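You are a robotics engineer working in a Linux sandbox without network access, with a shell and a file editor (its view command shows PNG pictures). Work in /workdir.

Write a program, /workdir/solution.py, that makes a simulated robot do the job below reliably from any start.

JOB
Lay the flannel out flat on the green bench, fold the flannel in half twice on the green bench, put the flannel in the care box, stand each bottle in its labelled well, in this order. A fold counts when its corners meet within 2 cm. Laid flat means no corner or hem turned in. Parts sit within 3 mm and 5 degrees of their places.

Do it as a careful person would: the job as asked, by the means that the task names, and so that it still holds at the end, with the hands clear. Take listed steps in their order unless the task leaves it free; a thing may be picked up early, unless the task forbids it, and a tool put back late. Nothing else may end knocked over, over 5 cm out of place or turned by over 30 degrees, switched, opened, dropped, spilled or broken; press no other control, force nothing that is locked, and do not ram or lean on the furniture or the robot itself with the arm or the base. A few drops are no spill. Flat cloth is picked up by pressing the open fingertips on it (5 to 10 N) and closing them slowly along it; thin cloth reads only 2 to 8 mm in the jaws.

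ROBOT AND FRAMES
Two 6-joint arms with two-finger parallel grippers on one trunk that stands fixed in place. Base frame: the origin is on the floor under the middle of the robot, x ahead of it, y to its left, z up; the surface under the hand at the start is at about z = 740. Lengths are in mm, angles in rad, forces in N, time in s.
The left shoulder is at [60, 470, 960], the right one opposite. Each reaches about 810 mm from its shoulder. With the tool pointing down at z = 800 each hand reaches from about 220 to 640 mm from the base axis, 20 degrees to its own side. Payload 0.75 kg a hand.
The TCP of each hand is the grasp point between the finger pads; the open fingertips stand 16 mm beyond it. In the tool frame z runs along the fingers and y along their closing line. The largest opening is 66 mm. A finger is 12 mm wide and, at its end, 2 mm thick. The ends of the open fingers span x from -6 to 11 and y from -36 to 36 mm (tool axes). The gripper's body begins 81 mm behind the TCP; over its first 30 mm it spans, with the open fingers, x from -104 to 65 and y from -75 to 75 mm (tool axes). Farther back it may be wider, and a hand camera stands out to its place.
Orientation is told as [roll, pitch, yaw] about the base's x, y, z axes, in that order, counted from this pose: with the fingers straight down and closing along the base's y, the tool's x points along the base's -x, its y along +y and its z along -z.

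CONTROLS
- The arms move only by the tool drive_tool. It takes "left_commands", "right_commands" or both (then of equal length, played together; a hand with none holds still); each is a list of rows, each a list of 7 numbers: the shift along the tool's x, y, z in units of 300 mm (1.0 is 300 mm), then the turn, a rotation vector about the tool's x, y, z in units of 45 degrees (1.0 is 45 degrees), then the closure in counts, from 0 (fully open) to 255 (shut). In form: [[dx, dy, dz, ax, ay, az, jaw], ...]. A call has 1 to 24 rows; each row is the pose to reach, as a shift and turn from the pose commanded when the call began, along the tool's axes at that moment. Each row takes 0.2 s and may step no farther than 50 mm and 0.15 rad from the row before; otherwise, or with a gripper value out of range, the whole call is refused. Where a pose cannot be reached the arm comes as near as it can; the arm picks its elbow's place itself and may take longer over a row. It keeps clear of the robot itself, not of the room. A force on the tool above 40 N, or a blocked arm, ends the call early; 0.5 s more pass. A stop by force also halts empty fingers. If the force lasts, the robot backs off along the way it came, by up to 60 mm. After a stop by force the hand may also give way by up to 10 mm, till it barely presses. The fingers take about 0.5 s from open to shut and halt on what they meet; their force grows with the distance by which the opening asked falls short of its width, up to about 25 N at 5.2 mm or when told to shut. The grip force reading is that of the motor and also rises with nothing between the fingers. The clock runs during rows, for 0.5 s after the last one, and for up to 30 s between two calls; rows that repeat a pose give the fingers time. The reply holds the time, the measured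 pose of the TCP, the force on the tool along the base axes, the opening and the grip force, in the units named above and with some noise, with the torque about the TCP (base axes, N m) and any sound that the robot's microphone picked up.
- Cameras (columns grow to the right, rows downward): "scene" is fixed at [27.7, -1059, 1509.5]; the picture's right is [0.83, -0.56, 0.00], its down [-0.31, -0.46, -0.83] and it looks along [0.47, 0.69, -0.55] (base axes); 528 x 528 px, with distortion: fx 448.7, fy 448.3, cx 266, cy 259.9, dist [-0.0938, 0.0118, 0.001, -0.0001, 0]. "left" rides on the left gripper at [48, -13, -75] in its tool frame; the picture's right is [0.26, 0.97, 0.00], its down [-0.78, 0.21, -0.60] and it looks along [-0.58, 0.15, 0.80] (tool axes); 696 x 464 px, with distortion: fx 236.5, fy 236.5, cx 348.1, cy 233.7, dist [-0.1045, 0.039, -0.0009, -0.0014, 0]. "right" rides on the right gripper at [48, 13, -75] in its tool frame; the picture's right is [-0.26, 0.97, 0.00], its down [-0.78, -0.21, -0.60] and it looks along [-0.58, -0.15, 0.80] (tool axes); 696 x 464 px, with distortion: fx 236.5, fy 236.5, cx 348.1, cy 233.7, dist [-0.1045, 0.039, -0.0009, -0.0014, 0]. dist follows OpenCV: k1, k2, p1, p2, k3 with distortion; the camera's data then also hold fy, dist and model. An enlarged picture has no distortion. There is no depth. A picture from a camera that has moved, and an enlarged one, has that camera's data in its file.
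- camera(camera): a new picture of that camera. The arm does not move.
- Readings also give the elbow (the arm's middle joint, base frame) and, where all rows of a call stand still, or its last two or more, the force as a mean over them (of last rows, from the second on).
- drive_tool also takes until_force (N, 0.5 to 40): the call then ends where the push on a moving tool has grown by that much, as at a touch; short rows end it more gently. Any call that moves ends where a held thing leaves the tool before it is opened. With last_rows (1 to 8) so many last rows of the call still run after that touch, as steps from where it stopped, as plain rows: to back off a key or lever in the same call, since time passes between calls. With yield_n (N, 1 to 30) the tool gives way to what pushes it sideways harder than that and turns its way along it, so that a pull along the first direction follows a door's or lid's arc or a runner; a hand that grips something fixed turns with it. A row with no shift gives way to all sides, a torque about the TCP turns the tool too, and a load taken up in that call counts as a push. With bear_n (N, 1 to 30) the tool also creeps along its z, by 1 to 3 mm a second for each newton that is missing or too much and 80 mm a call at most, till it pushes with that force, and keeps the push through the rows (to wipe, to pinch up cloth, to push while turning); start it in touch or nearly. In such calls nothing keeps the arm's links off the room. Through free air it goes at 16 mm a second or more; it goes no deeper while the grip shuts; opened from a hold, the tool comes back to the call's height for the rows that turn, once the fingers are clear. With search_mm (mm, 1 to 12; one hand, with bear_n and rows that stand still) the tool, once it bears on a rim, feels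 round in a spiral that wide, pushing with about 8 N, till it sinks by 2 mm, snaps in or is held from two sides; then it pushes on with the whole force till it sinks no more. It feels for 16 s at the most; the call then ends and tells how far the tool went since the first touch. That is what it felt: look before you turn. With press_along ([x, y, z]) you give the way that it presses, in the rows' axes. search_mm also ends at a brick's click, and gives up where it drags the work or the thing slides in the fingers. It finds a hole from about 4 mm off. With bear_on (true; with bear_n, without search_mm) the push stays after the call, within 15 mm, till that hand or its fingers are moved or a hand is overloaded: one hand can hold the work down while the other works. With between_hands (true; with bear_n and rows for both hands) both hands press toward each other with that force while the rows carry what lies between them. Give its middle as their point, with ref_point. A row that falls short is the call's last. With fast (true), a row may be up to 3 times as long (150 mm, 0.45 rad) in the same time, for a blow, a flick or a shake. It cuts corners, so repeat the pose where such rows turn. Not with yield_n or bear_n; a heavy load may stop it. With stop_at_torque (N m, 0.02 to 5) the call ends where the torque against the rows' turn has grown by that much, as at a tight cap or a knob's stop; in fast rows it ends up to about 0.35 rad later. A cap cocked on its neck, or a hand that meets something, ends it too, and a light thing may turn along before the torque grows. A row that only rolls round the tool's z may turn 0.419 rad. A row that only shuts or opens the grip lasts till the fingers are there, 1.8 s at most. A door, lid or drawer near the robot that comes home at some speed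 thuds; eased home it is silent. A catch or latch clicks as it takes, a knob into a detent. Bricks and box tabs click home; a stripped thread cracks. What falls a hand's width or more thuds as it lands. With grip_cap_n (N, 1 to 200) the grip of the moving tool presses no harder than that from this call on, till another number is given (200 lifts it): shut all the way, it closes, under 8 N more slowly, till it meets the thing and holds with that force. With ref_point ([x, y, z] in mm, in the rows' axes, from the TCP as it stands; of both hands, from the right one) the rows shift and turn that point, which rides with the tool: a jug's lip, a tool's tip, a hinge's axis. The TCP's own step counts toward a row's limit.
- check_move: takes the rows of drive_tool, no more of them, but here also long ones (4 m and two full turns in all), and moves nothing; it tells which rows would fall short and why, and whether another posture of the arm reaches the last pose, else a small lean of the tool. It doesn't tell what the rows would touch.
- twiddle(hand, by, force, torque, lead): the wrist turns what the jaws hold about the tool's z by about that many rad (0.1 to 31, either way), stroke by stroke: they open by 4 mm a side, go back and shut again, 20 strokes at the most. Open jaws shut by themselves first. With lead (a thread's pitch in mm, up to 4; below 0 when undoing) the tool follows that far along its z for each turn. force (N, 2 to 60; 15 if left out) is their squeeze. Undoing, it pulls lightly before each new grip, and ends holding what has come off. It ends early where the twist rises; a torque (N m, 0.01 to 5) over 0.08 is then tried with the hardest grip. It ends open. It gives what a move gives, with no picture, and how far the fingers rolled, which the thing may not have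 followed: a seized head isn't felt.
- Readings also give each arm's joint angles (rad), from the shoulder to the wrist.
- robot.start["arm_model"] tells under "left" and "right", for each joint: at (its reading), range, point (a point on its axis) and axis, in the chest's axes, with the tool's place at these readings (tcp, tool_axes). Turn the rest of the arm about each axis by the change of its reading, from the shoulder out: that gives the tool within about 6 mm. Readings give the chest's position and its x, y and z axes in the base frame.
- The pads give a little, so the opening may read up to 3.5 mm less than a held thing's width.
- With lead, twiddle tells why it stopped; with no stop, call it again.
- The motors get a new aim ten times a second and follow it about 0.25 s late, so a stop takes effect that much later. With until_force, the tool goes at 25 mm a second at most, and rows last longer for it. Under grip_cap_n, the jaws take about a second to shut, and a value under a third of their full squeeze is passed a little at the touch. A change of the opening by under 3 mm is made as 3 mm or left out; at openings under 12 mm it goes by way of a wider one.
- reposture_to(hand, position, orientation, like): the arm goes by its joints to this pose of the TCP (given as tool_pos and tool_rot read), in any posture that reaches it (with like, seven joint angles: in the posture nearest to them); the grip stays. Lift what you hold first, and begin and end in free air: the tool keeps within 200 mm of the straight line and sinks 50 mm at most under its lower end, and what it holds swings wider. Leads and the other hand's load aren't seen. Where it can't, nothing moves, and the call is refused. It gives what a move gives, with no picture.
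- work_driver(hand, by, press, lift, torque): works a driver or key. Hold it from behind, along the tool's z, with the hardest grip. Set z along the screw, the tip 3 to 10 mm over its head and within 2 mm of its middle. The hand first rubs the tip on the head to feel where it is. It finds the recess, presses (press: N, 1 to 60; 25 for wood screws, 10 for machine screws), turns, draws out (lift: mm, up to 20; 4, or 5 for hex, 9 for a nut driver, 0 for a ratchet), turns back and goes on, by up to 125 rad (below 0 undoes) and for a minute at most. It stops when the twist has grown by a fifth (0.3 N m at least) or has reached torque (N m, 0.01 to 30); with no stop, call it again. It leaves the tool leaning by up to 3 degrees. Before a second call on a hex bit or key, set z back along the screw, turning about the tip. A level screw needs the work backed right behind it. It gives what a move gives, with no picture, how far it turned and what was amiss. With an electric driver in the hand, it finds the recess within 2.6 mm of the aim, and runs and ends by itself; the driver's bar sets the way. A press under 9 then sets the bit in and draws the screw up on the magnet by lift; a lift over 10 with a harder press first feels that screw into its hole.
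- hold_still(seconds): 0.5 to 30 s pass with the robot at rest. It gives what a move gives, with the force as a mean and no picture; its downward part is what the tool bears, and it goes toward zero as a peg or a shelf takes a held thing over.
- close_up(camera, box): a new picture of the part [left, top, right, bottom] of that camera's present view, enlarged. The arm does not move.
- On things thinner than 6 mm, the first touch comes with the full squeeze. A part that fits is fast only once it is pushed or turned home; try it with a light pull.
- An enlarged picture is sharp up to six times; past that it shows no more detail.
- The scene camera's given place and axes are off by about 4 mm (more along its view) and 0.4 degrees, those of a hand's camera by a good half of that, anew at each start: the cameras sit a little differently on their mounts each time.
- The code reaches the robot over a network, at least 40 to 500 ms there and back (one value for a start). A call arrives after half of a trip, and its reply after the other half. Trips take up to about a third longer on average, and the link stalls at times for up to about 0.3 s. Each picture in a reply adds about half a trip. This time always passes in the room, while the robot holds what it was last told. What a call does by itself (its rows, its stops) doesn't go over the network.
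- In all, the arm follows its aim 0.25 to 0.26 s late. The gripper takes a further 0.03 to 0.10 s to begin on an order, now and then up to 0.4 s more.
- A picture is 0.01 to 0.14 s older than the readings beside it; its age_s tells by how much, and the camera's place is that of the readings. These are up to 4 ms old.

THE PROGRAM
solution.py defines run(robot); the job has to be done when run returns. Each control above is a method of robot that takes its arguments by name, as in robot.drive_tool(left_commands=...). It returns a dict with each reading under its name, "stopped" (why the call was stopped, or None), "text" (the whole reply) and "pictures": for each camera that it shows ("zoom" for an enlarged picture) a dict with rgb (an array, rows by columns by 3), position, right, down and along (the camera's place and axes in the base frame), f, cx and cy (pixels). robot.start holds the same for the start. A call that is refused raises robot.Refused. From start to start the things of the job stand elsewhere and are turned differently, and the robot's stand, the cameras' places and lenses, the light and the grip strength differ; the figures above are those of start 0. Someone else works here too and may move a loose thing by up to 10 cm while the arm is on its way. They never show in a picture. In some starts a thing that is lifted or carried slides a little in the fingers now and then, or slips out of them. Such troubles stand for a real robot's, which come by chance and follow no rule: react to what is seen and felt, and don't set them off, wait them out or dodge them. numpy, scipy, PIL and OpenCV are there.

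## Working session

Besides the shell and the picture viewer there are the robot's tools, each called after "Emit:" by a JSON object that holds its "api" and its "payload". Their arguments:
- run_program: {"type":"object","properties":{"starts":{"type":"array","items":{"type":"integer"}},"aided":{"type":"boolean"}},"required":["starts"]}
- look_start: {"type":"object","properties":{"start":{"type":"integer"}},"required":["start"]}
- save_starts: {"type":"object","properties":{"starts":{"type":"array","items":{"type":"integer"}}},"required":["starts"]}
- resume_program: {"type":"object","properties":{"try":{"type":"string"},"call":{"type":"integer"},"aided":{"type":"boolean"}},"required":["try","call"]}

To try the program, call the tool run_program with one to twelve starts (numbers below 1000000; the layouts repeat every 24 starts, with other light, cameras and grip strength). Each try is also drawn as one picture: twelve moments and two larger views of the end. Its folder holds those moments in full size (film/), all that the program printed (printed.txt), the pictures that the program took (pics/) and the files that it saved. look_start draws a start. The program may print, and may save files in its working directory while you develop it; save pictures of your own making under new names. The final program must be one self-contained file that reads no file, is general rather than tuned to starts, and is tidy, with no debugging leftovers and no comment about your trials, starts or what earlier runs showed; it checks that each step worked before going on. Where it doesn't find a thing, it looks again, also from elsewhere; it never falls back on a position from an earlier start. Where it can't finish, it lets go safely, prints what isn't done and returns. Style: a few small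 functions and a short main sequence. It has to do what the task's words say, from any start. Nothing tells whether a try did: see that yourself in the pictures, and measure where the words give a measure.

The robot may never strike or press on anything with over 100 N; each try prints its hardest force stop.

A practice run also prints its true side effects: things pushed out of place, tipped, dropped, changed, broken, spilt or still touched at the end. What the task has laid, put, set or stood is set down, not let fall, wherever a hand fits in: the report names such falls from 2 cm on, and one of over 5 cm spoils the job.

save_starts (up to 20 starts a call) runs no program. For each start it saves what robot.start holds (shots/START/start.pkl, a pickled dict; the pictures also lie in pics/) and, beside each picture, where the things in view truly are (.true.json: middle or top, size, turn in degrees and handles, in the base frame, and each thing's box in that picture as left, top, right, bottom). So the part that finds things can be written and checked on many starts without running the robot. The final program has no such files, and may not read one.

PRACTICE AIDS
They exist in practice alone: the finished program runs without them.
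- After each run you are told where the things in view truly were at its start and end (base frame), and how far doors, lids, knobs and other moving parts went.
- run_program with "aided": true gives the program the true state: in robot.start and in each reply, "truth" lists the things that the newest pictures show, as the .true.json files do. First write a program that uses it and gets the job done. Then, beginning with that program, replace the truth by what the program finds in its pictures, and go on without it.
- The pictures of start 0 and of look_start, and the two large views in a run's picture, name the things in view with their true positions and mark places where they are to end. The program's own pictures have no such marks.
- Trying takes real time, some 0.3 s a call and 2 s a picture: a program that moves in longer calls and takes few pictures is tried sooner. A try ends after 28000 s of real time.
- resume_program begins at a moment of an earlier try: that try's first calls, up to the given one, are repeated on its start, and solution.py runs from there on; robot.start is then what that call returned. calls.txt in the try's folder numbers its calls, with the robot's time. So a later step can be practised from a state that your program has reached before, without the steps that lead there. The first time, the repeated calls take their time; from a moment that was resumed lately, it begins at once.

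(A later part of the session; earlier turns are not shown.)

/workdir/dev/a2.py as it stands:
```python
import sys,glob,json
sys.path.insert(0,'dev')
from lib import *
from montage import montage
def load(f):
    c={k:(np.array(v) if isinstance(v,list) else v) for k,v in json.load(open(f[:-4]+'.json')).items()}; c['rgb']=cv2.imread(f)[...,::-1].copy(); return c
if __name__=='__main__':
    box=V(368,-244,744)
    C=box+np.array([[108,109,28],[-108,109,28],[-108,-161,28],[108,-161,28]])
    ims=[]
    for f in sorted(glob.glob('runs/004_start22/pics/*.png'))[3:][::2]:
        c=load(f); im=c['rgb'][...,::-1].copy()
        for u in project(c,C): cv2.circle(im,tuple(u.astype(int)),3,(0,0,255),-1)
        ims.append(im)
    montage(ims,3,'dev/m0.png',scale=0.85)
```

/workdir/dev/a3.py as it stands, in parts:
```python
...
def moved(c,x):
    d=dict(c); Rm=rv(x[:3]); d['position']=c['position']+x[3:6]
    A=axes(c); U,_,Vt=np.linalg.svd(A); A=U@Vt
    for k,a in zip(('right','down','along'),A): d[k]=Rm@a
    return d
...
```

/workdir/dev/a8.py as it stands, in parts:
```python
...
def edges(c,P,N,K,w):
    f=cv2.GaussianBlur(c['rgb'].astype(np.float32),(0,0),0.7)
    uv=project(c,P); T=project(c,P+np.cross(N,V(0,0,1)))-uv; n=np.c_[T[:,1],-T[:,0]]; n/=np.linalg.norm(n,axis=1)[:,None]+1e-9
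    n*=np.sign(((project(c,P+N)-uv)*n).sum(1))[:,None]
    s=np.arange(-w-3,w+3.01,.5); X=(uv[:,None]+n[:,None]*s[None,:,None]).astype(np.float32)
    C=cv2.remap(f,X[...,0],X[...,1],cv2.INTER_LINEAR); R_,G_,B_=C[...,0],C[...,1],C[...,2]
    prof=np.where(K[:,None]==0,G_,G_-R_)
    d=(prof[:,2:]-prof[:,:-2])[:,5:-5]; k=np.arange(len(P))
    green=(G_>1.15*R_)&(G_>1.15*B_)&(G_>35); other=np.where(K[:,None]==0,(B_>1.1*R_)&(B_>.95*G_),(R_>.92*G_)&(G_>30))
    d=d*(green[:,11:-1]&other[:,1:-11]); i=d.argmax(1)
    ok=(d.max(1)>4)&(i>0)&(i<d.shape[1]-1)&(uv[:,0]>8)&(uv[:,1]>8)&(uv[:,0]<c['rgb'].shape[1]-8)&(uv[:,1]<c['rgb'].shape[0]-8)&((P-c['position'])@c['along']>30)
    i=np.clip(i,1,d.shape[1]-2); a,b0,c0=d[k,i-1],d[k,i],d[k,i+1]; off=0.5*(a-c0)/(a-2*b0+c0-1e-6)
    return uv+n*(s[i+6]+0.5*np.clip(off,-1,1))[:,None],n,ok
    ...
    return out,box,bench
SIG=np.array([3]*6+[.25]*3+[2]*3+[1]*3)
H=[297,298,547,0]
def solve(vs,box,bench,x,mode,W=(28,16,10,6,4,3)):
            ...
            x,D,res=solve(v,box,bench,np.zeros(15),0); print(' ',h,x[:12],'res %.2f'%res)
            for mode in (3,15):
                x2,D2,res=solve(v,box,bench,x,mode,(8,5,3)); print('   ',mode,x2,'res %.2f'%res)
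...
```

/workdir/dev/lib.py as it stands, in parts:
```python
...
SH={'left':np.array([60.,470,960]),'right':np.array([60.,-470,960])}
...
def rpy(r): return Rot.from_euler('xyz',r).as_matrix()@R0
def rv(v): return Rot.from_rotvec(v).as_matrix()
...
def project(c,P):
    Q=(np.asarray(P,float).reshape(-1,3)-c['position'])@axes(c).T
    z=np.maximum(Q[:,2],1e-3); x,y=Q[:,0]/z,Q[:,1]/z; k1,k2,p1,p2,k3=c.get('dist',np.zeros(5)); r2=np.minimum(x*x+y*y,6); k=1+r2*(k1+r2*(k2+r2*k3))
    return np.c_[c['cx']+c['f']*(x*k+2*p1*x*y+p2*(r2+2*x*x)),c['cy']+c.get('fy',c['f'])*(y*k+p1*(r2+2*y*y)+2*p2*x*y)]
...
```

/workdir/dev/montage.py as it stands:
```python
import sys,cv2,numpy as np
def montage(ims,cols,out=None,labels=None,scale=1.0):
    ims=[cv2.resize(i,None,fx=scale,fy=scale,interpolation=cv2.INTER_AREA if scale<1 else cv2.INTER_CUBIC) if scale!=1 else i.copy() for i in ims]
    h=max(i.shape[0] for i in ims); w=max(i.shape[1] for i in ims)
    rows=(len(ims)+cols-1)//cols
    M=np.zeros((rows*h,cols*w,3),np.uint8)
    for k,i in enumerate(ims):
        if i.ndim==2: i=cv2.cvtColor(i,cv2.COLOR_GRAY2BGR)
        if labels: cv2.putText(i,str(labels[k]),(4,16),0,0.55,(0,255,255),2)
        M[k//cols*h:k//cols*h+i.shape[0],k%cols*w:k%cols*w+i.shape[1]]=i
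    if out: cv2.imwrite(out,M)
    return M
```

View /workdir/dev/m0.png

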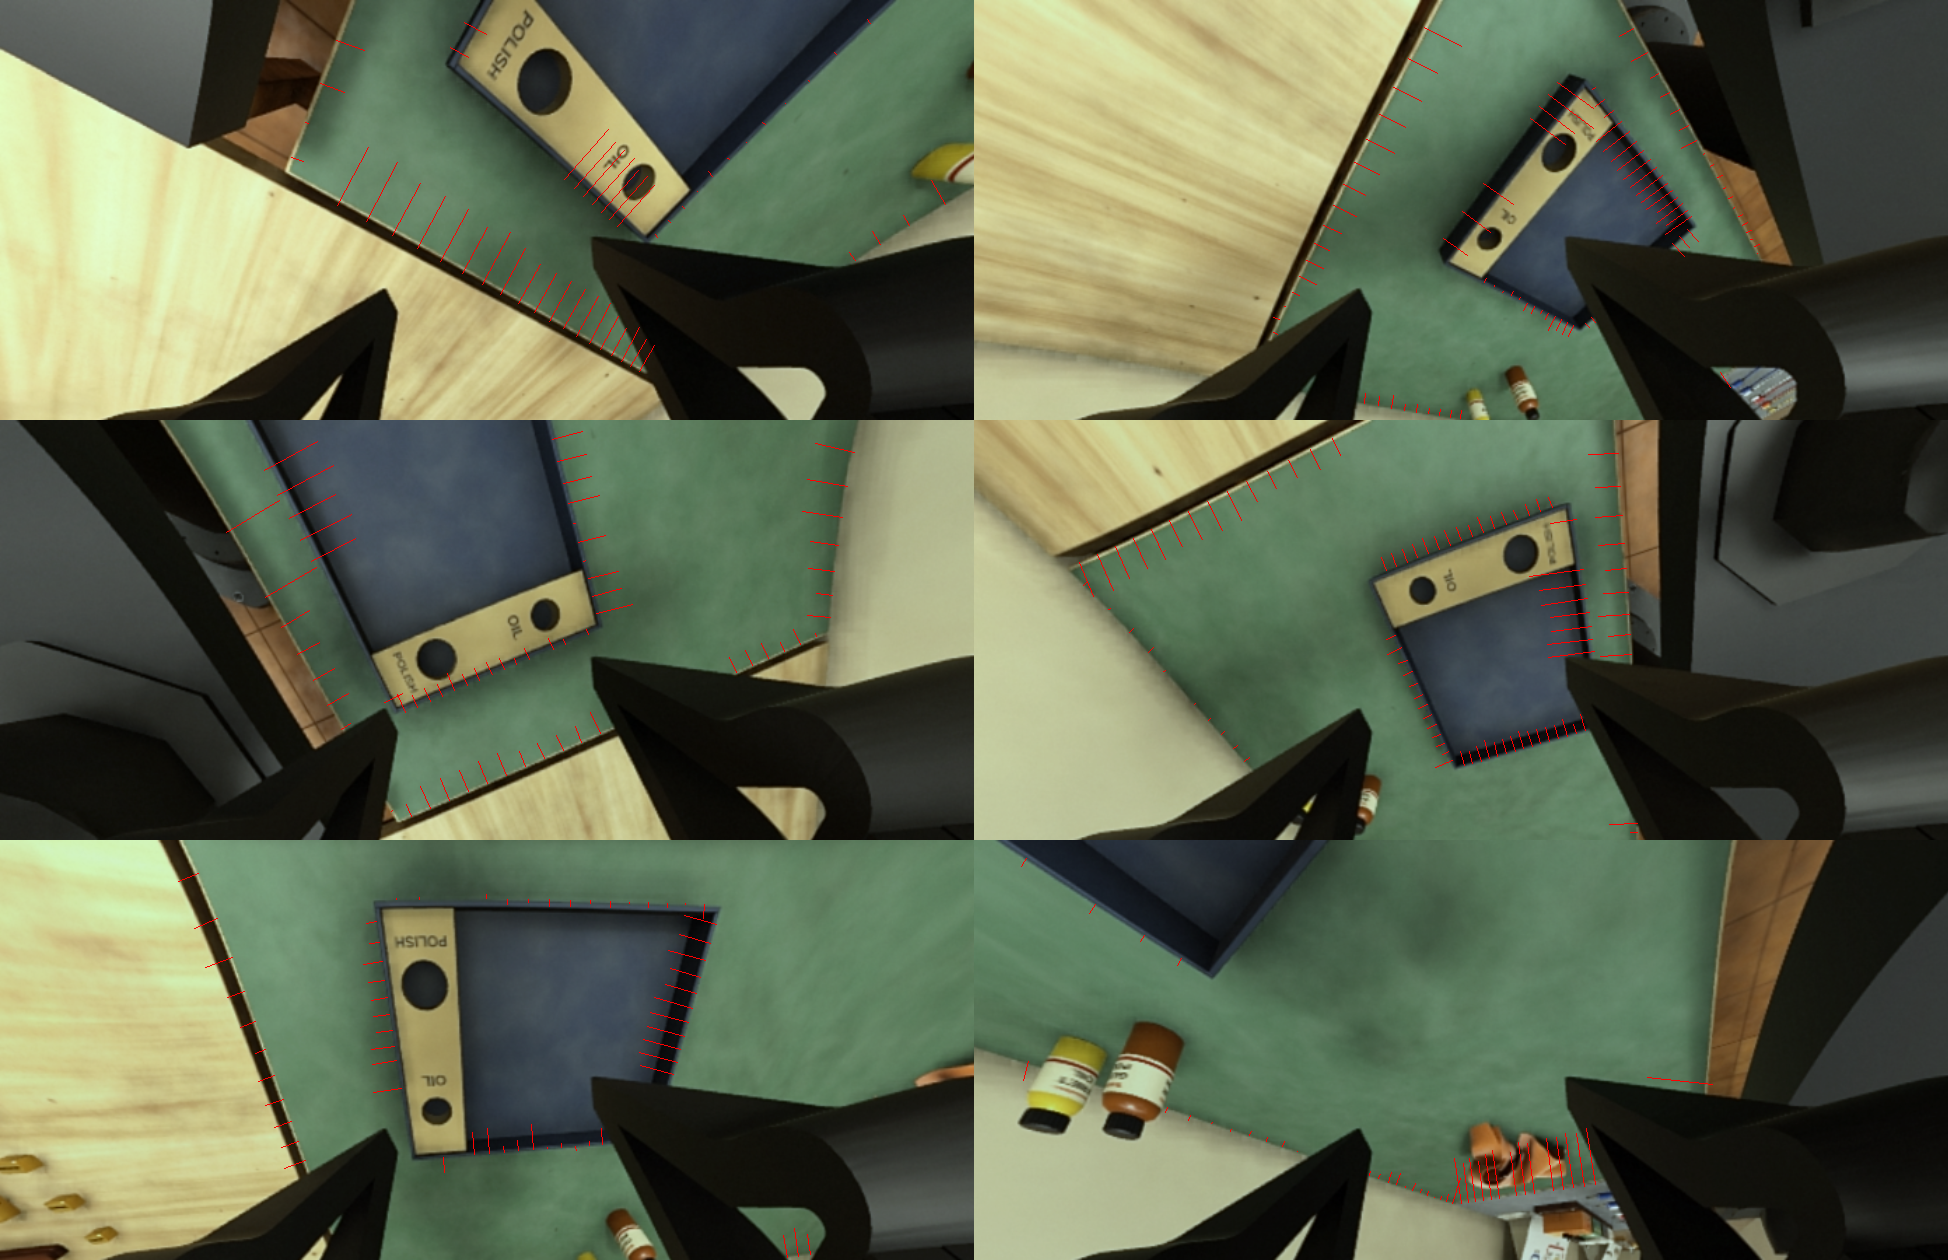

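```bash
cd /workdir; python3 - <<'E'
s=open('dev/a8.py').read()
s=s.replace("prof=np.where(K[:,None]==0,G_,G_-R_)","prof=np.clip(G_-np.maximum(R_,B_),-12,None)")
s=s.replace("d=d*(green[:,11:-1]&other[:,1:-11]); i=d.argmax(1)","good=green[:,11:-1]&(other[:,1:-11]|other[:,3:-9]); i=(d*cv2.dilate(good.astype(np.uint8),np.ones((1,7)))).argmax(1); d=d*good.any(1)[:,None]")
s=s.replace("for mode in (3,15):","for mode in (15,):").replace("[2]*3+[1]*3","[1.2]*3+[1]*3").replace("H=[297,298,547,0]","H=[298,296,547,0]")
open('dev/a8.py','w').write(s)
E
python3 dev/a8.py | grep -v '^    15'; python3 dev/a9.py | cut -c1-150 | tail -16
```

```text
runs/006_start0 scene [-0.17  0.03  0.08] [  2.65   0.96  -1.9  296.69 295.1  546.91  -0.53] 0.20076664133022176
  left [-0.91 -0.19  0.01  2.43  0.62  1.44  0.01 -0.12  0.    1.25 -0.45 -2.61] res 0.49
  right [-0.29 -0.12  0.08  0.72 -0.41 -0.46 -0.16 -0.18 -0.    0.87  2.68  3.36] res 0.55
runs/006_start1 scene [-0.   -0.01 -0.25] [  0.4   -0.13  -1.47 298.02 295.36 546.82   0.17] 0.14685925720962403
  left [-1.19 -0.27  0.44  3.36 -1.01 -1.43 -0.32 -0.4  -0.01  2.72  1.15 -0.5 ] res 0.58
  right [ 0.44  0.16 -0.08 -1.22  0.69 -2.93  0.15 -0.24 -0.01  1.61  1.17 -3.9 ] res 0.82
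runs/006_start12 scene [0.51 0.05 0.02] [  0.61  -1.48  -3.63 294.53 298.2  547.61  -1.55] 0.17871632396232048
  left [ 0.98 -1.08  1.07 -1.06 -2.18  3.25  0.16 -0.16 -0.01  4.19  1.16  0.34] res 0.71
  right [-0.91 -0.7   1.14  2.86 -2.99  2.39 -0.47  0.13  0.01  7.21 -2.85 -6.55] res 0.98
runs/006_start16 scene [ 0.38 -0.05  0.23] [ -4.01   0.32   0.27 296.28 298.16 548.35  -0.53] 0.24846041386823317
  left [-0.41  0.03 -0.46  1.14  1.33 -2.11 -0.35  0.28  0.   -5.64  0.04  0.94] res 0.46
  right [ 1.37  0.36 -0.76 -3.59  0.57  5.55 -0.28 -0.05  0.    1.55  0.56  0.1 ] res 0.48
runs/006_start18 scene [-0.33 -0.    0.33] [ -4.56  -5.33  -0.36 297.4  295.32 546.26  -0.19] 0.12180365898899943
  left [ 0.22  0.49 -0.79 -0.97  2.35 -4.11  0.12  0.01 -0.   -3.69  3.86  2.7 ] res 0.59
  right [-0.01 -0.47  0.75  0.33 -0.86  1.37  0.04  0.15  0.01 -0.07 -0.37 -4.32] res 0.58
runs/006_start9 scene [-0.1   0.12  0.1 ] [  0.53   2.08   2.24 298.3  295.59 546.41   0.04] 0.13273647903601077
  left [ 1.35  0.82 -0.52 -4.51  0.53  0.51 -0.03 -0.11 -0.01  3.94  0.52 -3.58] res 0.65
  right [ 0.14 -0.5   0.68 -0.36 -0.41 -0.67 -0.29  0.09 -0.01 -0.37  0.37 -5.17] res 0.51
plain 0.594 [0.42 0.54 0.55 0.73 0.62 1.01 0.39 0.49 0.66 0.54 0.71 0.47]
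_start0 left 0.40 [-0.85 -0.08 -0.28  2.51  0.81  1.45] [-1.25 -0.78 -0.29] [-1.55  1.71  3.67 -0.02  0.03 -0.02 -0.01 -0.01 -0.05]
_start0 right 0.52 [-0.3   0.04  0.04  0.75 -0.42 -0.46] [0.82 2.86 1.92] [ 0.25 -0.61 -0.56 -0.05  0.08  0.01  0.02 -0.02  0.02]
_start1 left 0.54 [-1.2  -0.41  0.81  3.48 -1.21 -1.49] [1.16 2.05 0.06] [-0.93 -0.01  1.45  0.01  0.03  0.01 -0.    0.05 -0.04]
_start1 right 0.64 [ 0.53  0.38 -0.6  -1.38  1.06 -2.83] [ 4.96  0.02 -6.45] [ 1.98 -1.99 -5.25  0.04  0.04  0.06  0.14  0.    0.02]
start12 left 0.58 [ 0.76 -0.38  0.48 -0.96 -2.08  3.07] [ 3.46 -0.19  0.95] [-1.05  4.58  1.67  0.06  0.08  0.07  0.01  0.06  0.04]
start12 right 1.02 [-1.06 -0.46  1.13  2.87 -2.97  2.57] [ 5.94 -0.76 -3.62] [-1.9   2.11  3.23  0.    0.05 -0.03 -0.09  0.01  0.16]
start16 left 0.34 [-0.39  0.61 -1.04  1.08  1.48 -2.12] [-5.08  0.03  1.3 ] [-0.64  1.96  0.25 -0.04 -0.06 -0.03 -0.01  0.08 -0.03]
start16 right 0.48 [ 1.35  0.44 -0.84 -3.56  0.64  5.56] [1.42 0.48 0.79] [-0.38  1.02 -0.09 -0.04  0.   -0.01 -0.01  0.01 -0.06]
start18 left 0.61 [ 0.29  0.54 -0.82 -1.01  2.36 -3.95] [-3.7   2.35  1.8 ] [-1.45 -1.75  0.77 -0.01 -0.01 -0.02 -0.09  0.01 -0.04]
start18 right 0.52 [ 0.   -0.37  0.62  0.37 -0.83  1.37] [ 0.19 -0.46 -2.8 ] [-0.96  0.93  0.91  0.03 -0.05 -0.03 -0.01  0.04 -0.03]
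_start9 left 0.69 [ 1.29  0.54 -0.48 -4.41  0.81  0.58] [ 2.9  -0.13 -2.43] [-0.62 -1.24 -0.31 -0.    0.01 -0.   -0.11 -0.01  0.01]
_start9 right 0.46 [ 0.17 -0.41  0.61 -0.37 -0.42 -0.66] [ 0.07  0.43 -4.7 ] [-0.78  0.53  0.27  0.03 -0.02  0.    0.    0.01 -0.  ]
dir 0.566 [0.4  0.52 0.54 0.64 0.58 1.02 0.34 0.48 0.61 0.52 0.69 0.46]
gain 0.517 [0.39 0.42 0.51 0.55 0.57 0.72 0.33 0.47 0.61 0.5  0.68 0.46]
grav 0.559 [0.41 0.39 0.52 0.52 0.57 1.04 0.38 0.49 0.7  0.54 0.68 0.47]
```

```bash
cd /workdir; cat > dev/a9.py <<'E'
import sys
sys.path.insert(0,'dev')
from a8 import *
data=pickle.load(open('dev/cal.pkl','rb'))
def fitall(err,sig,label,show=False):
    tot=[]
    for run,h,vs,D,x in data:
        def cam(i,y):
            v=vs[i]; dr,dp=err(y[6:],v); c=v['c']
            dp=dp+rv(dr)@(c['position']-v['p'])-(c['position']-v['p'])+v['R']@y[3:6]
            return moved(c,np.r_[dr+v['R']@np.radians(y[:3]),dp])
        S=np.r_[[.15]*3,[1.3]*3,sig]
        def f(y):
            return np.concatenate([((project(cam(i,y),P)-E)*n).sum(1) for i,(P,E,n,K,N) in enumerate(D)]+[y/S*3])
        y=least_squares(f,np.zeros(len(S)),max_nfev=5).x
        s=least_squares(f,y,loss='soft_l1',f_scale=.5,max_nfev=10); r=np.mean(np.minimum(np.abs(s.fun[:-len(S)]),2)); tot.append(r)
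        if show: print(run[-7:],h,'%.2f'%r,s.x[3:6],np.round(s.x[6:],1))
    print(label,np.round(np.mean(tot),3),np.array(tot))
def J(y,v):
    A,O=v['AO']; w=np.radians(y); return w@A,(w[:,None]*np.cross(A,v['p']-O)).sum(0)
fitall(J,[3]*6,'plain')
fitall(lambda y,v:(J(y[:6],v)[0],J(y[6:],v)[1]),[3]*12,'split',True)
fitall(lambda y,v:(J(y[:6],v)[0]+v['R']@np.radians(y[6:9]),J(y[:6],v)[1]+v['R']@y[9:]),[3]*9+[8]*3,'hand',True)
fitall(lambda y,v:(J(y[:6],v)[0]+np.radians(y[6:9]),J(y[:6],v)[1]+y[9:]),[3]*9+[8]*3,'base',True)
E
time python3 dev/a9.py
```

```text
plain 0.662 [0.49 0.56 0.58 0.92 0.78 1.15 0.45 0.51 0.66 0.59 0.74 0.52]
_start0 left 0.43 [-0.13 -0.8  -3.35] [-0.7  0.1  0.1  2.6  0.2  1.5 -0.6 -0.3  0.1  1.3  0.5  0. ]
_start0 right 0.52 [0.68 3.01 3.49] [-0.3  0.3  0.3  0.7 -1.1 -0.6 -0.4  0.3 -0.4  1.   0.5  0. ]
_start1 left 0.53 [ 1.12  1.81 -0.75] [-1.4  0.1  0.1  3.4 -1.2 -1.7 -0.6 -0.2  0.3  2.  -0.3  0. ]
_start1 right 0.84 [ 3.17  0.24 -4.  ] [ 0.6  0.4  0.4 -1.3  0.1 -2.8  0.  -0.3  0.4 -0.1 -0.6  0. ]
start12 left 0.75 [ 4.58 -0.05  0.08] [ 0.6  0.1  0.1 -1.  -2.3  2.9  1.8 -1.   1.  -2.6 -2.2  0. ]
start12 right 0.98 [ 5.29 -0.08 -4.89] [-1.9 -0.8 -0.8  2.8 -1.3  1.7 -0.8  0.5 -0.4  2.3  0.4  0. ]
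start16 left 0.41 [-6.03  0.26  1.3 ] [-0.2 -0.3 -0.3  1.2  1.5 -1.9 -0.6 -0.3 -0.1  1.4  0.7  0. ]
start16 right 0.49 [1.71 0.5  0.16] [ 1.2 -0.3 -0.3 -3.7  0.8  5.4  1.1  0.2 -0.6 -3.   0.5  0. ]
start18 left 0.62 [-3.21  1.37  3.84] [ 0.3 -0.2 -0.2 -0.9  2.3 -4.   0.4  0.5 -1.  -2.5  2.7  0. ]
start18 right 0.58 [ 0.02 -0.06 -4.01] [ 0.3  0.1  0.1  0.3 -0.8  1.7 -0.1 -0.3  0.5  0.6 -0.5  0. ]
_start9 left 0.72 [ 2.8   0.05 -2.76] [ 0.7  0.1  0.1 -4.3  0.6 -0.1  2.   0.8 -0.9 -6.3  1.2  0. ]
_start9 right 0.51 [-0.15  0.69 -4.56] [ 0.4  0.2  0.2 -0.4 -0.5 -0.5  0.  -0.4  0.5 -0.2 -0.2  0. ]
split 0.614 [0.43 0.52 0.53 0.84 0.75 0.98 0.41 0.49 0.62 0.58 0.72 0.51]
_start0 left 0.49 [ 0.02 -0.02 -0.03] [-0.9 -0.1 -0.1  2.4  0.6  0.7 -0.  -0.1 -0.7  1.3 -0.6 -3. ]
_start0 right 0.56 [0.02 0.03 0.03] [-0.3 -0.1  0.1  0.7 -0.4 -0.2 -0.2 -0.2 -0.2  0.7  2.9  3.3]
_start1 left 0.58 [ 0.03  0.03 -0.02] [-1.2 -0.2  0.4  3.4 -1.  -0.7 -0.3 -0.4  0.7  2.6  1.7 -1. ]
_start1 right 0.92 [ 0.03  0.03 -0.03] [ 0.4  0.2  0.1 -1.2  0.4 -1.5  0.2 -0.2 -1.5  1.7  1.5 -5.5]
start12 left 0.77 [0.03 0.01 0.01] [ 1.  -1.   1.1 -1.  -2.2  1.6  0.1 -0.2 -1.6  4.2  0.3  0.2]
start12 right 1.15 [ 0.04 -0.03 -0.03] [-0.9 -0.6  1.   2.8 -2.9  1.2 -0.5  0.   1.2  7.5 -1.9 -6.1]
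start16 left 0.45 [-0.03  0.01  0.02] [-0.4  0.  -0.5  1.1  1.4 -1.1 -0.4  0.3  1.1 -5.3  0.4  1.2]
start16 right 0.50 [0.03 0.02 0.01] [ 1.4  0.3 -0.8 -3.6  0.6  2.8 -0.3 -0.1  2.8  1.6  0.9  0.3]
start18 left 0.66 [-0.03  0.03  0.03] [ 0.2  0.3 -0.7 -1.   2.4 -2.   0.1  0.   2.  -3.9  3.7  3.5]
start18 right 0.59 [ 0.   -0.01 -0.03] [-0.  -0.5  0.7  0.3 -0.8  0.7  0.   0.2  0.7  0.1 -0.6 -4.2]
_start9 left 0.73 [ 0.03  0.01 -0.03] [ 1.3  0.8 -0.5 -4.5  0.6  0.3 -0.  -0.1 -0.3  3.8  0.3 -4. ]
_start9 right 0.52 [-0.01  0.02 -0.03] [ 0.1 -0.5  0.7 -0.4 -0.4 -0.3 -0.3  0.1 -0.3 -0.4  0.7 -5. ]
hand 0.66 [0.49 0.56 0.58 0.92 0.77 1.15 0.45 0.5  0.66 0.59 0.73 0.52]
_start0 left 0.40 [-0.17 -0.81 -2.48] [-0.8  0.1 -0.2  2.3  0.5  1.5 -0.2  0.2  0.1 -0.   2.7  1.6]
_start0 right 0.31 [0.13 3.4  3.63] [-0.4  0.2  0.3  0.8 -0.6 -0.7 -0.1 -0.4 -0.  -0.1  0.4  3.5]
_start1 left 0.49 [0.73 1.63 0.07] [-1.3  0.1  0.2  3.5 -0.9 -1.3 -0.2 -0.5 -0.2 -2.8  2.1  0.9]
_start1 right 0.39 [ 2.99 -0.38 -3.11] [ 0.3 -0.1  0.4 -1.2  1.  -3.2  0.  -0.3 -0.1  5.7  1.8  1.8]
start12 left 0.47 [ 1.76  0.87 -0.72] [ 0.3  0.1 -0.4 -1.2 -1.7  2.9 -0.2  0.1 -0.1 -9.6 -1.3 -0.8]
start12 right 0.41 [ 4.23  0.67 -2.24] [ -0.7   0.2  -0.4   2.5  -2.8   2.6   0.2   0.1  -0.3 -11.2  -2.7   2. ]
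start16 left 0.36 [-5.35  0.06 -0.3 ] [-0.2 -0.4  0.   1.   1.2 -2.1 -0.2  0.3  0.1  3.7  0.5 -0.8]
start16 right 0.41 [ 1.42  0.41 -0.36] [ 1.   0.3 -0.7 -3.5  0.7  5.2 -0.1 -0.1  0.  -1.6  2.5 -0.9]
start18 left 0.59 [-2.39 -0.11  1.84] [ 0.5 -0.3 -0.7 -1.2  2.7 -4.1 -0.   0.7  0.4  5.8  3.  -6.2]
start18 right 0.54 [ 0.27  0.05 -2.76] [-0.1 -0.2  0.2  0.3 -0.6  1.3  0.1  0.  -0.1 -2.6  0.3 -0. ]
_start9 left 0.66 [ 3.97  0.72 -3.62] [ 1.5 -0.   0.2 -4.1  0.5  0.3  0.5 -0.3  0.3  3.5 -2.6 -2.9]
_start9 right 0.51 [-0.08  0.86 -3.36] [ 0.1 -0.3  0.5 -0.3 -0.5 -0.6 -0.   0.   0.1 -1.3  0.1  1.9]
base 0.461 [0.4  0.31 0.49 0.39 0.47 0.41 0.36 0.41 0.59 0.54 0.66 0.51]
real	0m15.915s
user	0m31.361s
sys	0m0.080s
```

```bash
cd /workdir; cat > dev/a11.py <<'E'
import sys
sys.path.insert(0,'dev')
from lib import *
from montage import montage
ims=[]
for h in SH:
  out=[]
  for s in range(24):
    st=pickle.load(open(f'shots/{s}/start.pkl','rb')); c=st['pictures'][h]
    p,R=np.array(st[h+'_tool_pos']),rpy(st[h+'_tool_rot'])
    T=np.array([[x,y,16] for y in (-33,33) for x in (-6,6,11)]+[[0,0,16],[0,0,0]]); u=project(c,p+T@R.T)
    im=cv2.resize(c['rgb'][130:250,240:456,::-1],None,fx=3,fy=3,interpolation=cv2.INTER_CUBIC); im=np.clip(im*2.,0,255).astype(np.uint8)
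    for a in u: cv2.circle(im,tuple(((a-[240,130]+.5)*3).astype(int)),2,(0,0,255),-1)
    if s<6: ims.append(im)
    out.append([c['f'],c['cx'],c['cy'],*(R.T@(c['position']-p))])
  print(np.mean(out,0),np.std(out,0))
montage(ims,3,'dev/m0.png',scale=.8)
E
python3 dev/a11.py
```

```text
[236.5 348.1 233.7  47.5 -12.8 -74.8] [0.  0.  0.  0.8 0.7 0.3]
[236.5 348.1 233.7  47.7  12.4 -74.4] [0.  0.  0.  0.8 0.5 0.2]
```

View /workdir/dev/m0.png

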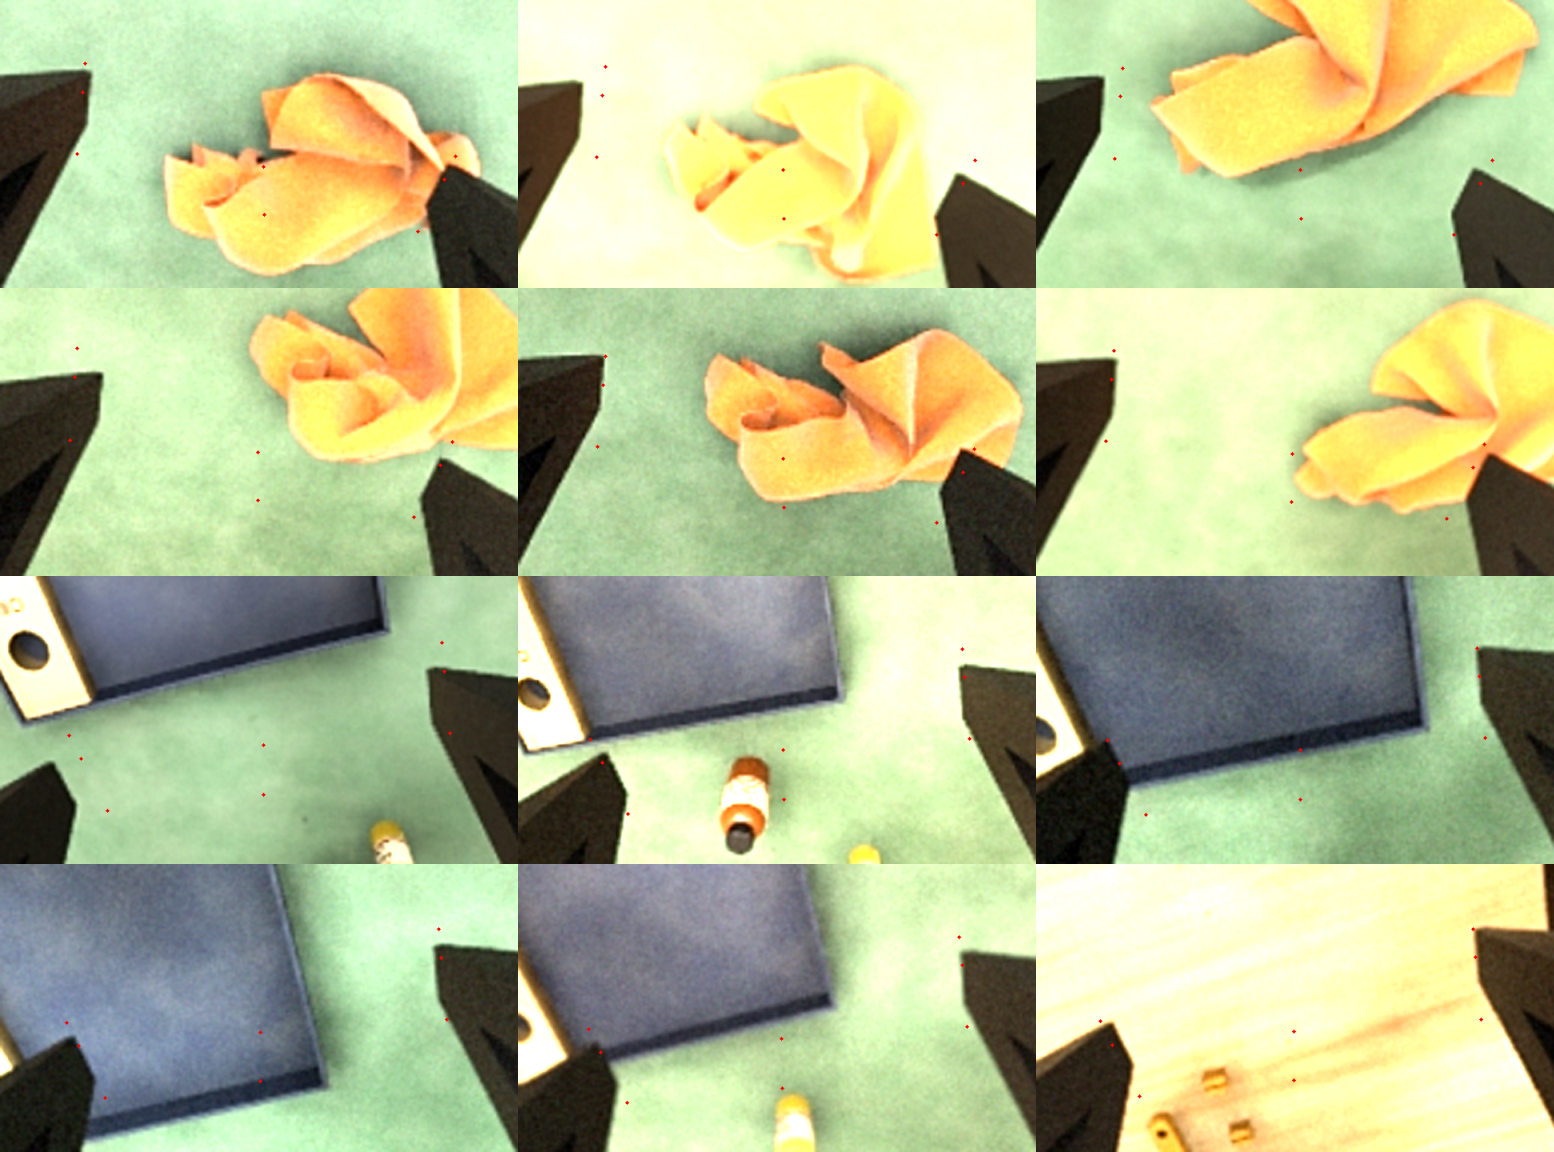

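```bash
cd /workdir; ls; ls dev runs; cat dev/lib.py; cat dev/lib2.py
```

```text
dev
pics
runs
shots
solution.py
start0
dev:
a1.py
a10.py
a11.py
a2.py
a3.py
a4.py
a5.py
a6.py
a7.py
a8.py
a9.py
cal.pkl
e1.py
e2.py
e3.py
kin.py
lib.py
lib2.py
m0.png
m1.png
montage.py
mv.py

runs:
003_start0
004_start22
004_start46
005_start22
006_start0
006_start1
006_start12
006_start16
006_start18
006_start9
import numpy as np, cv2, pickle, time, math
from scipy.spatial.transform import Rotation as Rot, Slerp
np.set_printoptions(precision=1,suppress=True,linewidth=200)
R0=np.diag([-1.,1.,-1.])
SH={'left':np.array([60.,470,960]),'right':np.array([60.,-470,960])}
def V(*a): return np.array(a,float)
def unit(v): v=np.asarray(v,float); return v/np.linalg.norm(v)
def rpy(r): return Rot.from_euler('xyz',r).as_matrix()@R0
def rv(v): return Rot.from_rotvec(v).as_matrix()
def orient(yaw=0,tilt=0,roll=0):
    "yaw: heading; tilt: fingers lean forward; roll about own z"
    return rv([0,0,yaw])@rv([0,-tilt,0])@R0@rv([0,0,roll])
def heading(h,p): return math.atan2(p[1]-SH[h][1],p[0]-SH[h][0])
def need_tilt(h,p,lim=585):
    for t in np.arange(0,1.6,0.02):
        R=orient(heading(h,p),t)
        if np.linalg.norm(p-199.7*R[:,2]-SH[h])<lim: return t
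    return None
class Bot:
    def __init__(s,robot):
        s.r=robot; s.last=robot.start; s.log=[]; s.truth=robot.start.get('truth')
        s.cmd={h:s.pose(h) for h in SH}; s.jaw={h:(0 if s.last[h+'_finger_gap']>60 else 255 if s.last[h+'_finger_gap']<12 else s.counts(s.last[h+'_finger_gap'])) for h in SH}
        s.scene=robot.start['pictures'].get('scene'); s.t0=time.time(); s.n=0
    def counts(s,gap): return float(np.clip(255*(1-gap/66),0,255))
    def pose(s,h): return np.array(s.last[h+'_tool_pos']),rpy(s.last[h+'_tool_rot'])
    def note(s,r,kind):
        s.n+=1
        if 'truth' in r: s.truth=r['truth']
        if 'clock' in r: s.last=r
        s.log.append(dict(kind=kind,n=s.n,reply={k:v for k,v in r.items() if k not in('pictures',)},state={k:v for k,v in s.last.items() if k not in('pictures','truth','text')},cmd=dict(s.cmd),pics={c:{a:b for a,b in p.items() if a!='rgb'} for c,p in r.get('pictures',{}).items()}))
        return r
    def save(s): pickle.dump(s.log,open('log.pkl','wb'))
    def play(s,paths,**o):
        n=max(len(p) for p in paths.values())
        paths={h:list(p)+[p[-1]]*(n-len(p)) for h,p in paths.items()}
        for a in range(0,n,24):
            kw={}
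            for h,p in paths.items():
                p0,Rr=s.cmd[h]
                kw[h+'_commands']=[[*(Rr.T@(q-p0)/300),*(Rot.from_matrix(Rr.T@R).as_rotvec()/(np.pi/4)),float(j)] for q,R,j in p[a:a+24]]
                kw[h+'_commands']=[[float(x) for x in row] for row in kw[h+'_commands']]
            r=s.r.drive_tool(**kw,**o)
            for h,p in paths.items():
                q,R,j=p[a:a+24][-1]; s.cmd[h]=(q,R); s.jaw[h]=j
            s.note(r,'drive')
            if r['stopped'] or 'bear_n' in o:
                print('   stopped:',r['stopped'])
                for h in paths: s.cmd[h]=(s.pose(h)[0],s.cmd[h][1] if ('bear_n' in o or 'until_force' in o) else s.pose(h)[1])
                if r['stopped']: return r
        return r
    def go(s,goals,step=40,turn=0.13,hold=0,**o):
        "goals: {hand:[(p,R[,jaw]),...]}"
        paths={h:[] for h in goals}; cur={h:(*s.cmd[h],s.jaw[h]) for h in goals}
        for k in range(max(len(g) for g in goals.values())):
            nxt={}
            for h,g in goals.items():
                w=g[min(k,len(g)-1)]
                nxt[h]=(cur[h][0] if w[0] is None else np.asarray(w[0],float),cur[h][1] if len(w)<2 or w[1] is None else w[1],w[2] if len(w)>2 else cur[h][2])
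            n=max(max(1,math.ceil(np.linalg.norm(nxt[h][0]-cur[h][0])/step),math.ceil(Rot.from_matrix(cur[h][1].T@nxt[h][1]).magnitude()/turn)) for h in goals)
            for h in goals:
                w=Rot.from_matrix(cur[h][1].T@nxt[h][1]).as_rotvec()
                for i in range(1,n+1):
                    f=i/n; paths[h].append((cur[h][0]+(nxt[h][0]-cur[h][0])*f,cur[h][1]@rv(w*f),cur[h][2]+(nxt[h][2]-cur[h][2])*f))
            cur=nxt
        for h in goals: paths[h]+=[paths[h][-1]]*hold
        return s.play(paths,**o)
    def move(s,h,p=None,R=None,jaw=None,**o): return s.go({h:[(p,R) if jaw is None else (p,R,jaw)]},**o)
    def cam(s,c): return s.note(s.r.camera(camera=c),'cam')['pictures'][c]
    def zoom(s,c,box): return s.note(s.r.close_up(camera=c,box=[int(b) for b in box]),'zoom')['pictures']['zoom']
    def zoom_at(s,P,rad,name=None):
        uv=project(s.scene,P)[0]; d=(np.asarray(P)-s.scene['position'])@s.scene['along']; w=max(44,rad*s.scene['f']/d)
        uv=np.clip(uv,w,527-w)
        p=s.zoom('scene',[uv[0]-w,uv[1]-w,uv[0]+w,uv[1]+w])
        if name: s.dump(p,name)
        return p
    def dump(s,p,name): cv2.imwrite(f'v{s.n:03d}_{name}.png',p['rgb'][...,::-1])
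    def thing(s,name,key='centre'):
        return next((t for t in s.truth if t['name']==name and key in t),None)
    def show(s,h,tag=''):
        p,R=s.pose(h); q,Q=s.cmd[h]
        print(f'[{s.n}] {tag} {h} t={s.last["clock"]} real={time.time()-s.t0:.0f} pos',p,'err',p-q,'rot err',np.degrees(Rot.from_matrix(R@Q.T).as_rotvec()),'F',s.last[h+'_ft_force'],'gap',s.last[h+'_finger_gap'],'gf',s.last[h+'_grip_force'])
def axes(c): return np.array([c['right'],c['down'],c['along']],float)
def Kmat(c): return np.array([[c['f'],0,c['cx']],[0,c.get('fy',c['f']),c['cy']],[0,0,1.]])
def project(c,P):
    Q=(np.asarray(P,float).reshape(-1,3)-c['position'])@axes(c).T
    z=np.maximum(Q[:,2],1e-3); x,y=Q[:,0]/z,Q[:,1]/z; k1,k2,p1,p2,k3=c.get('dist',np.zeros(5)); r2=np.minimum(x*x+y*y,6); k=1+r2*(k1+r2*(k2+r2*k3))
    return np.c_[c['cx']+c['f']*(x*k+2*p1*x*y+p2*(r2+2*x*x)),c['cy']+c.get('fy',c['f'])*(y*k+p1*(r2+2*y*y)+2*p2*x*y)]
def rays(c,uv):
    n=cv2.undistortPointsIter(np.asarray(uv,float).reshape(-1,1,2),Kmat(c),np.array(c.get('dist',np.zeros(5)),float),None,None,(3,30,1e-6)).reshape(-1,2)
    return np.c_[n,np.ones(len(n))]@axes(c)
def on_plane(c,uv,z=740):
    d=rays(c,uv); return c['position']+d*((z-c['position'][2])/d[:,2])[:,None]
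OFF={'left':np.zeros(6),'right':np.zeros(6)}
def chain(h,p,R):
    W=p-199.7*R[:,2]; d=W-SH[h]; r=math.hypot(*d[:2]); u=V(d[0]/r,d[1]/r,0); n=V(-u[1],u[0],0); D=min(np.linalg.norm(d),605)
    el=math.atan2(d[2],r)+math.acos((305.9**2+D*D-300**2)/(2*305.9*D)); E=SH[h]+305.9*(u*math.cos(el)+V(0,0,math.sin(el)))
    f=unit(W-E); s=1 if h=='right' else -1
    return np.array([V(0,0,s),n,n,s*f,unit(np.cross(f,R[:,2])),s*R[:,2]]),np.array([SH[h],SH[h],E,W,W,W])
def slop(h,p,R):
    A,O=chain(h,p,R); w=np.radians(OFF[h]); return (w[:,None]*np.cross(A,p-O)).sum(0),w@A
def to_read(h,p,R):
    dp,dr=slop(h,p,R); return p-dp,rv(-dr)@R
def to_true(h,p,R):
    dp,dr=slop(h,p,R); return p+dp,rv(dr)@R
class Bot2(Bot):
    def tgo(s,goals,**o):
        return s.go({h:[(*to_read(h,np.asarray(w[0],float),w[1]),*w[2:]) for w in g] for h,g in goals.items()},**o)
    def tmove(s,h,p,R,jaw=None,**o): return s.tgo({h:[(p,R) if jaw is None else (p,R,jaw)]},**o)
    def tip(s,h):
        p,R=to_true(h,*s.pose(h)); return p+16*R[:,2]
    def settle(s,goals,tol=1.5,n=3):
        for _ in range(n):
            g={}
            for h,(p,R) in goals.items():
                p,R=to_read(h,p,R); q,Q=s.pose(h)
                if np.linalg.norm(p-q)>tol or Rot.from_matrix(R@Q.T).magnitude()>0.015: g[h]=[(s.cmd[h][0]+p-q,R@Q.T@s.cmd[h][1])]
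            if not g: break
            s.go(g)
    def cloth(s,name,rad=260,z=None):
        t=s.thing('flannel'); c=V(*t['centre'])
        s.zoom_at(c,rad,name); t=s.thing('flannel'); print(f'[{s.n}]',name,t and (t['own_corners'],t['lies_open'],t['top_z']))
        return t
    def pinch(s,h,P,R,gap=30,press=7,rows=8,dbg=None):
        P=np.asarray(P,float); j=s.counts(gap); T=lambda z: V(P[0],P[1],z)-16*R[:,2]
        s.tgo({h:[(T(840),R,j),(T(765),R,j)]}); s.settle({h:(T(765),R)}); s.show(h,'hover')
        if dbg: s.dump(s.cam(h),dbg+'_hover')
        r=s.move(h,s.cmd[h][0]-V(0,0,45),step=5,until_force=4); s.show(h,'touch'); print('  tip',s.tip(h))
        p,Q=s.cmd[h]; down=[float(x) for x in Q.T@V(0,0,-1)]
        r=s.play({h:[(p,Q,j)]*3+[(p,Q,j+(255-j)*k/rows) for k in range(1,rows+1)]+[(p,Q,255)]*2},bear_n=press,press_along=down); s.show(h,'shut'); print('  tip',s.tip(h), r['text'].split('chest axes')[1][60:])
        if dbg: s.dump(s.cam(h),dbg+'_shut')
```

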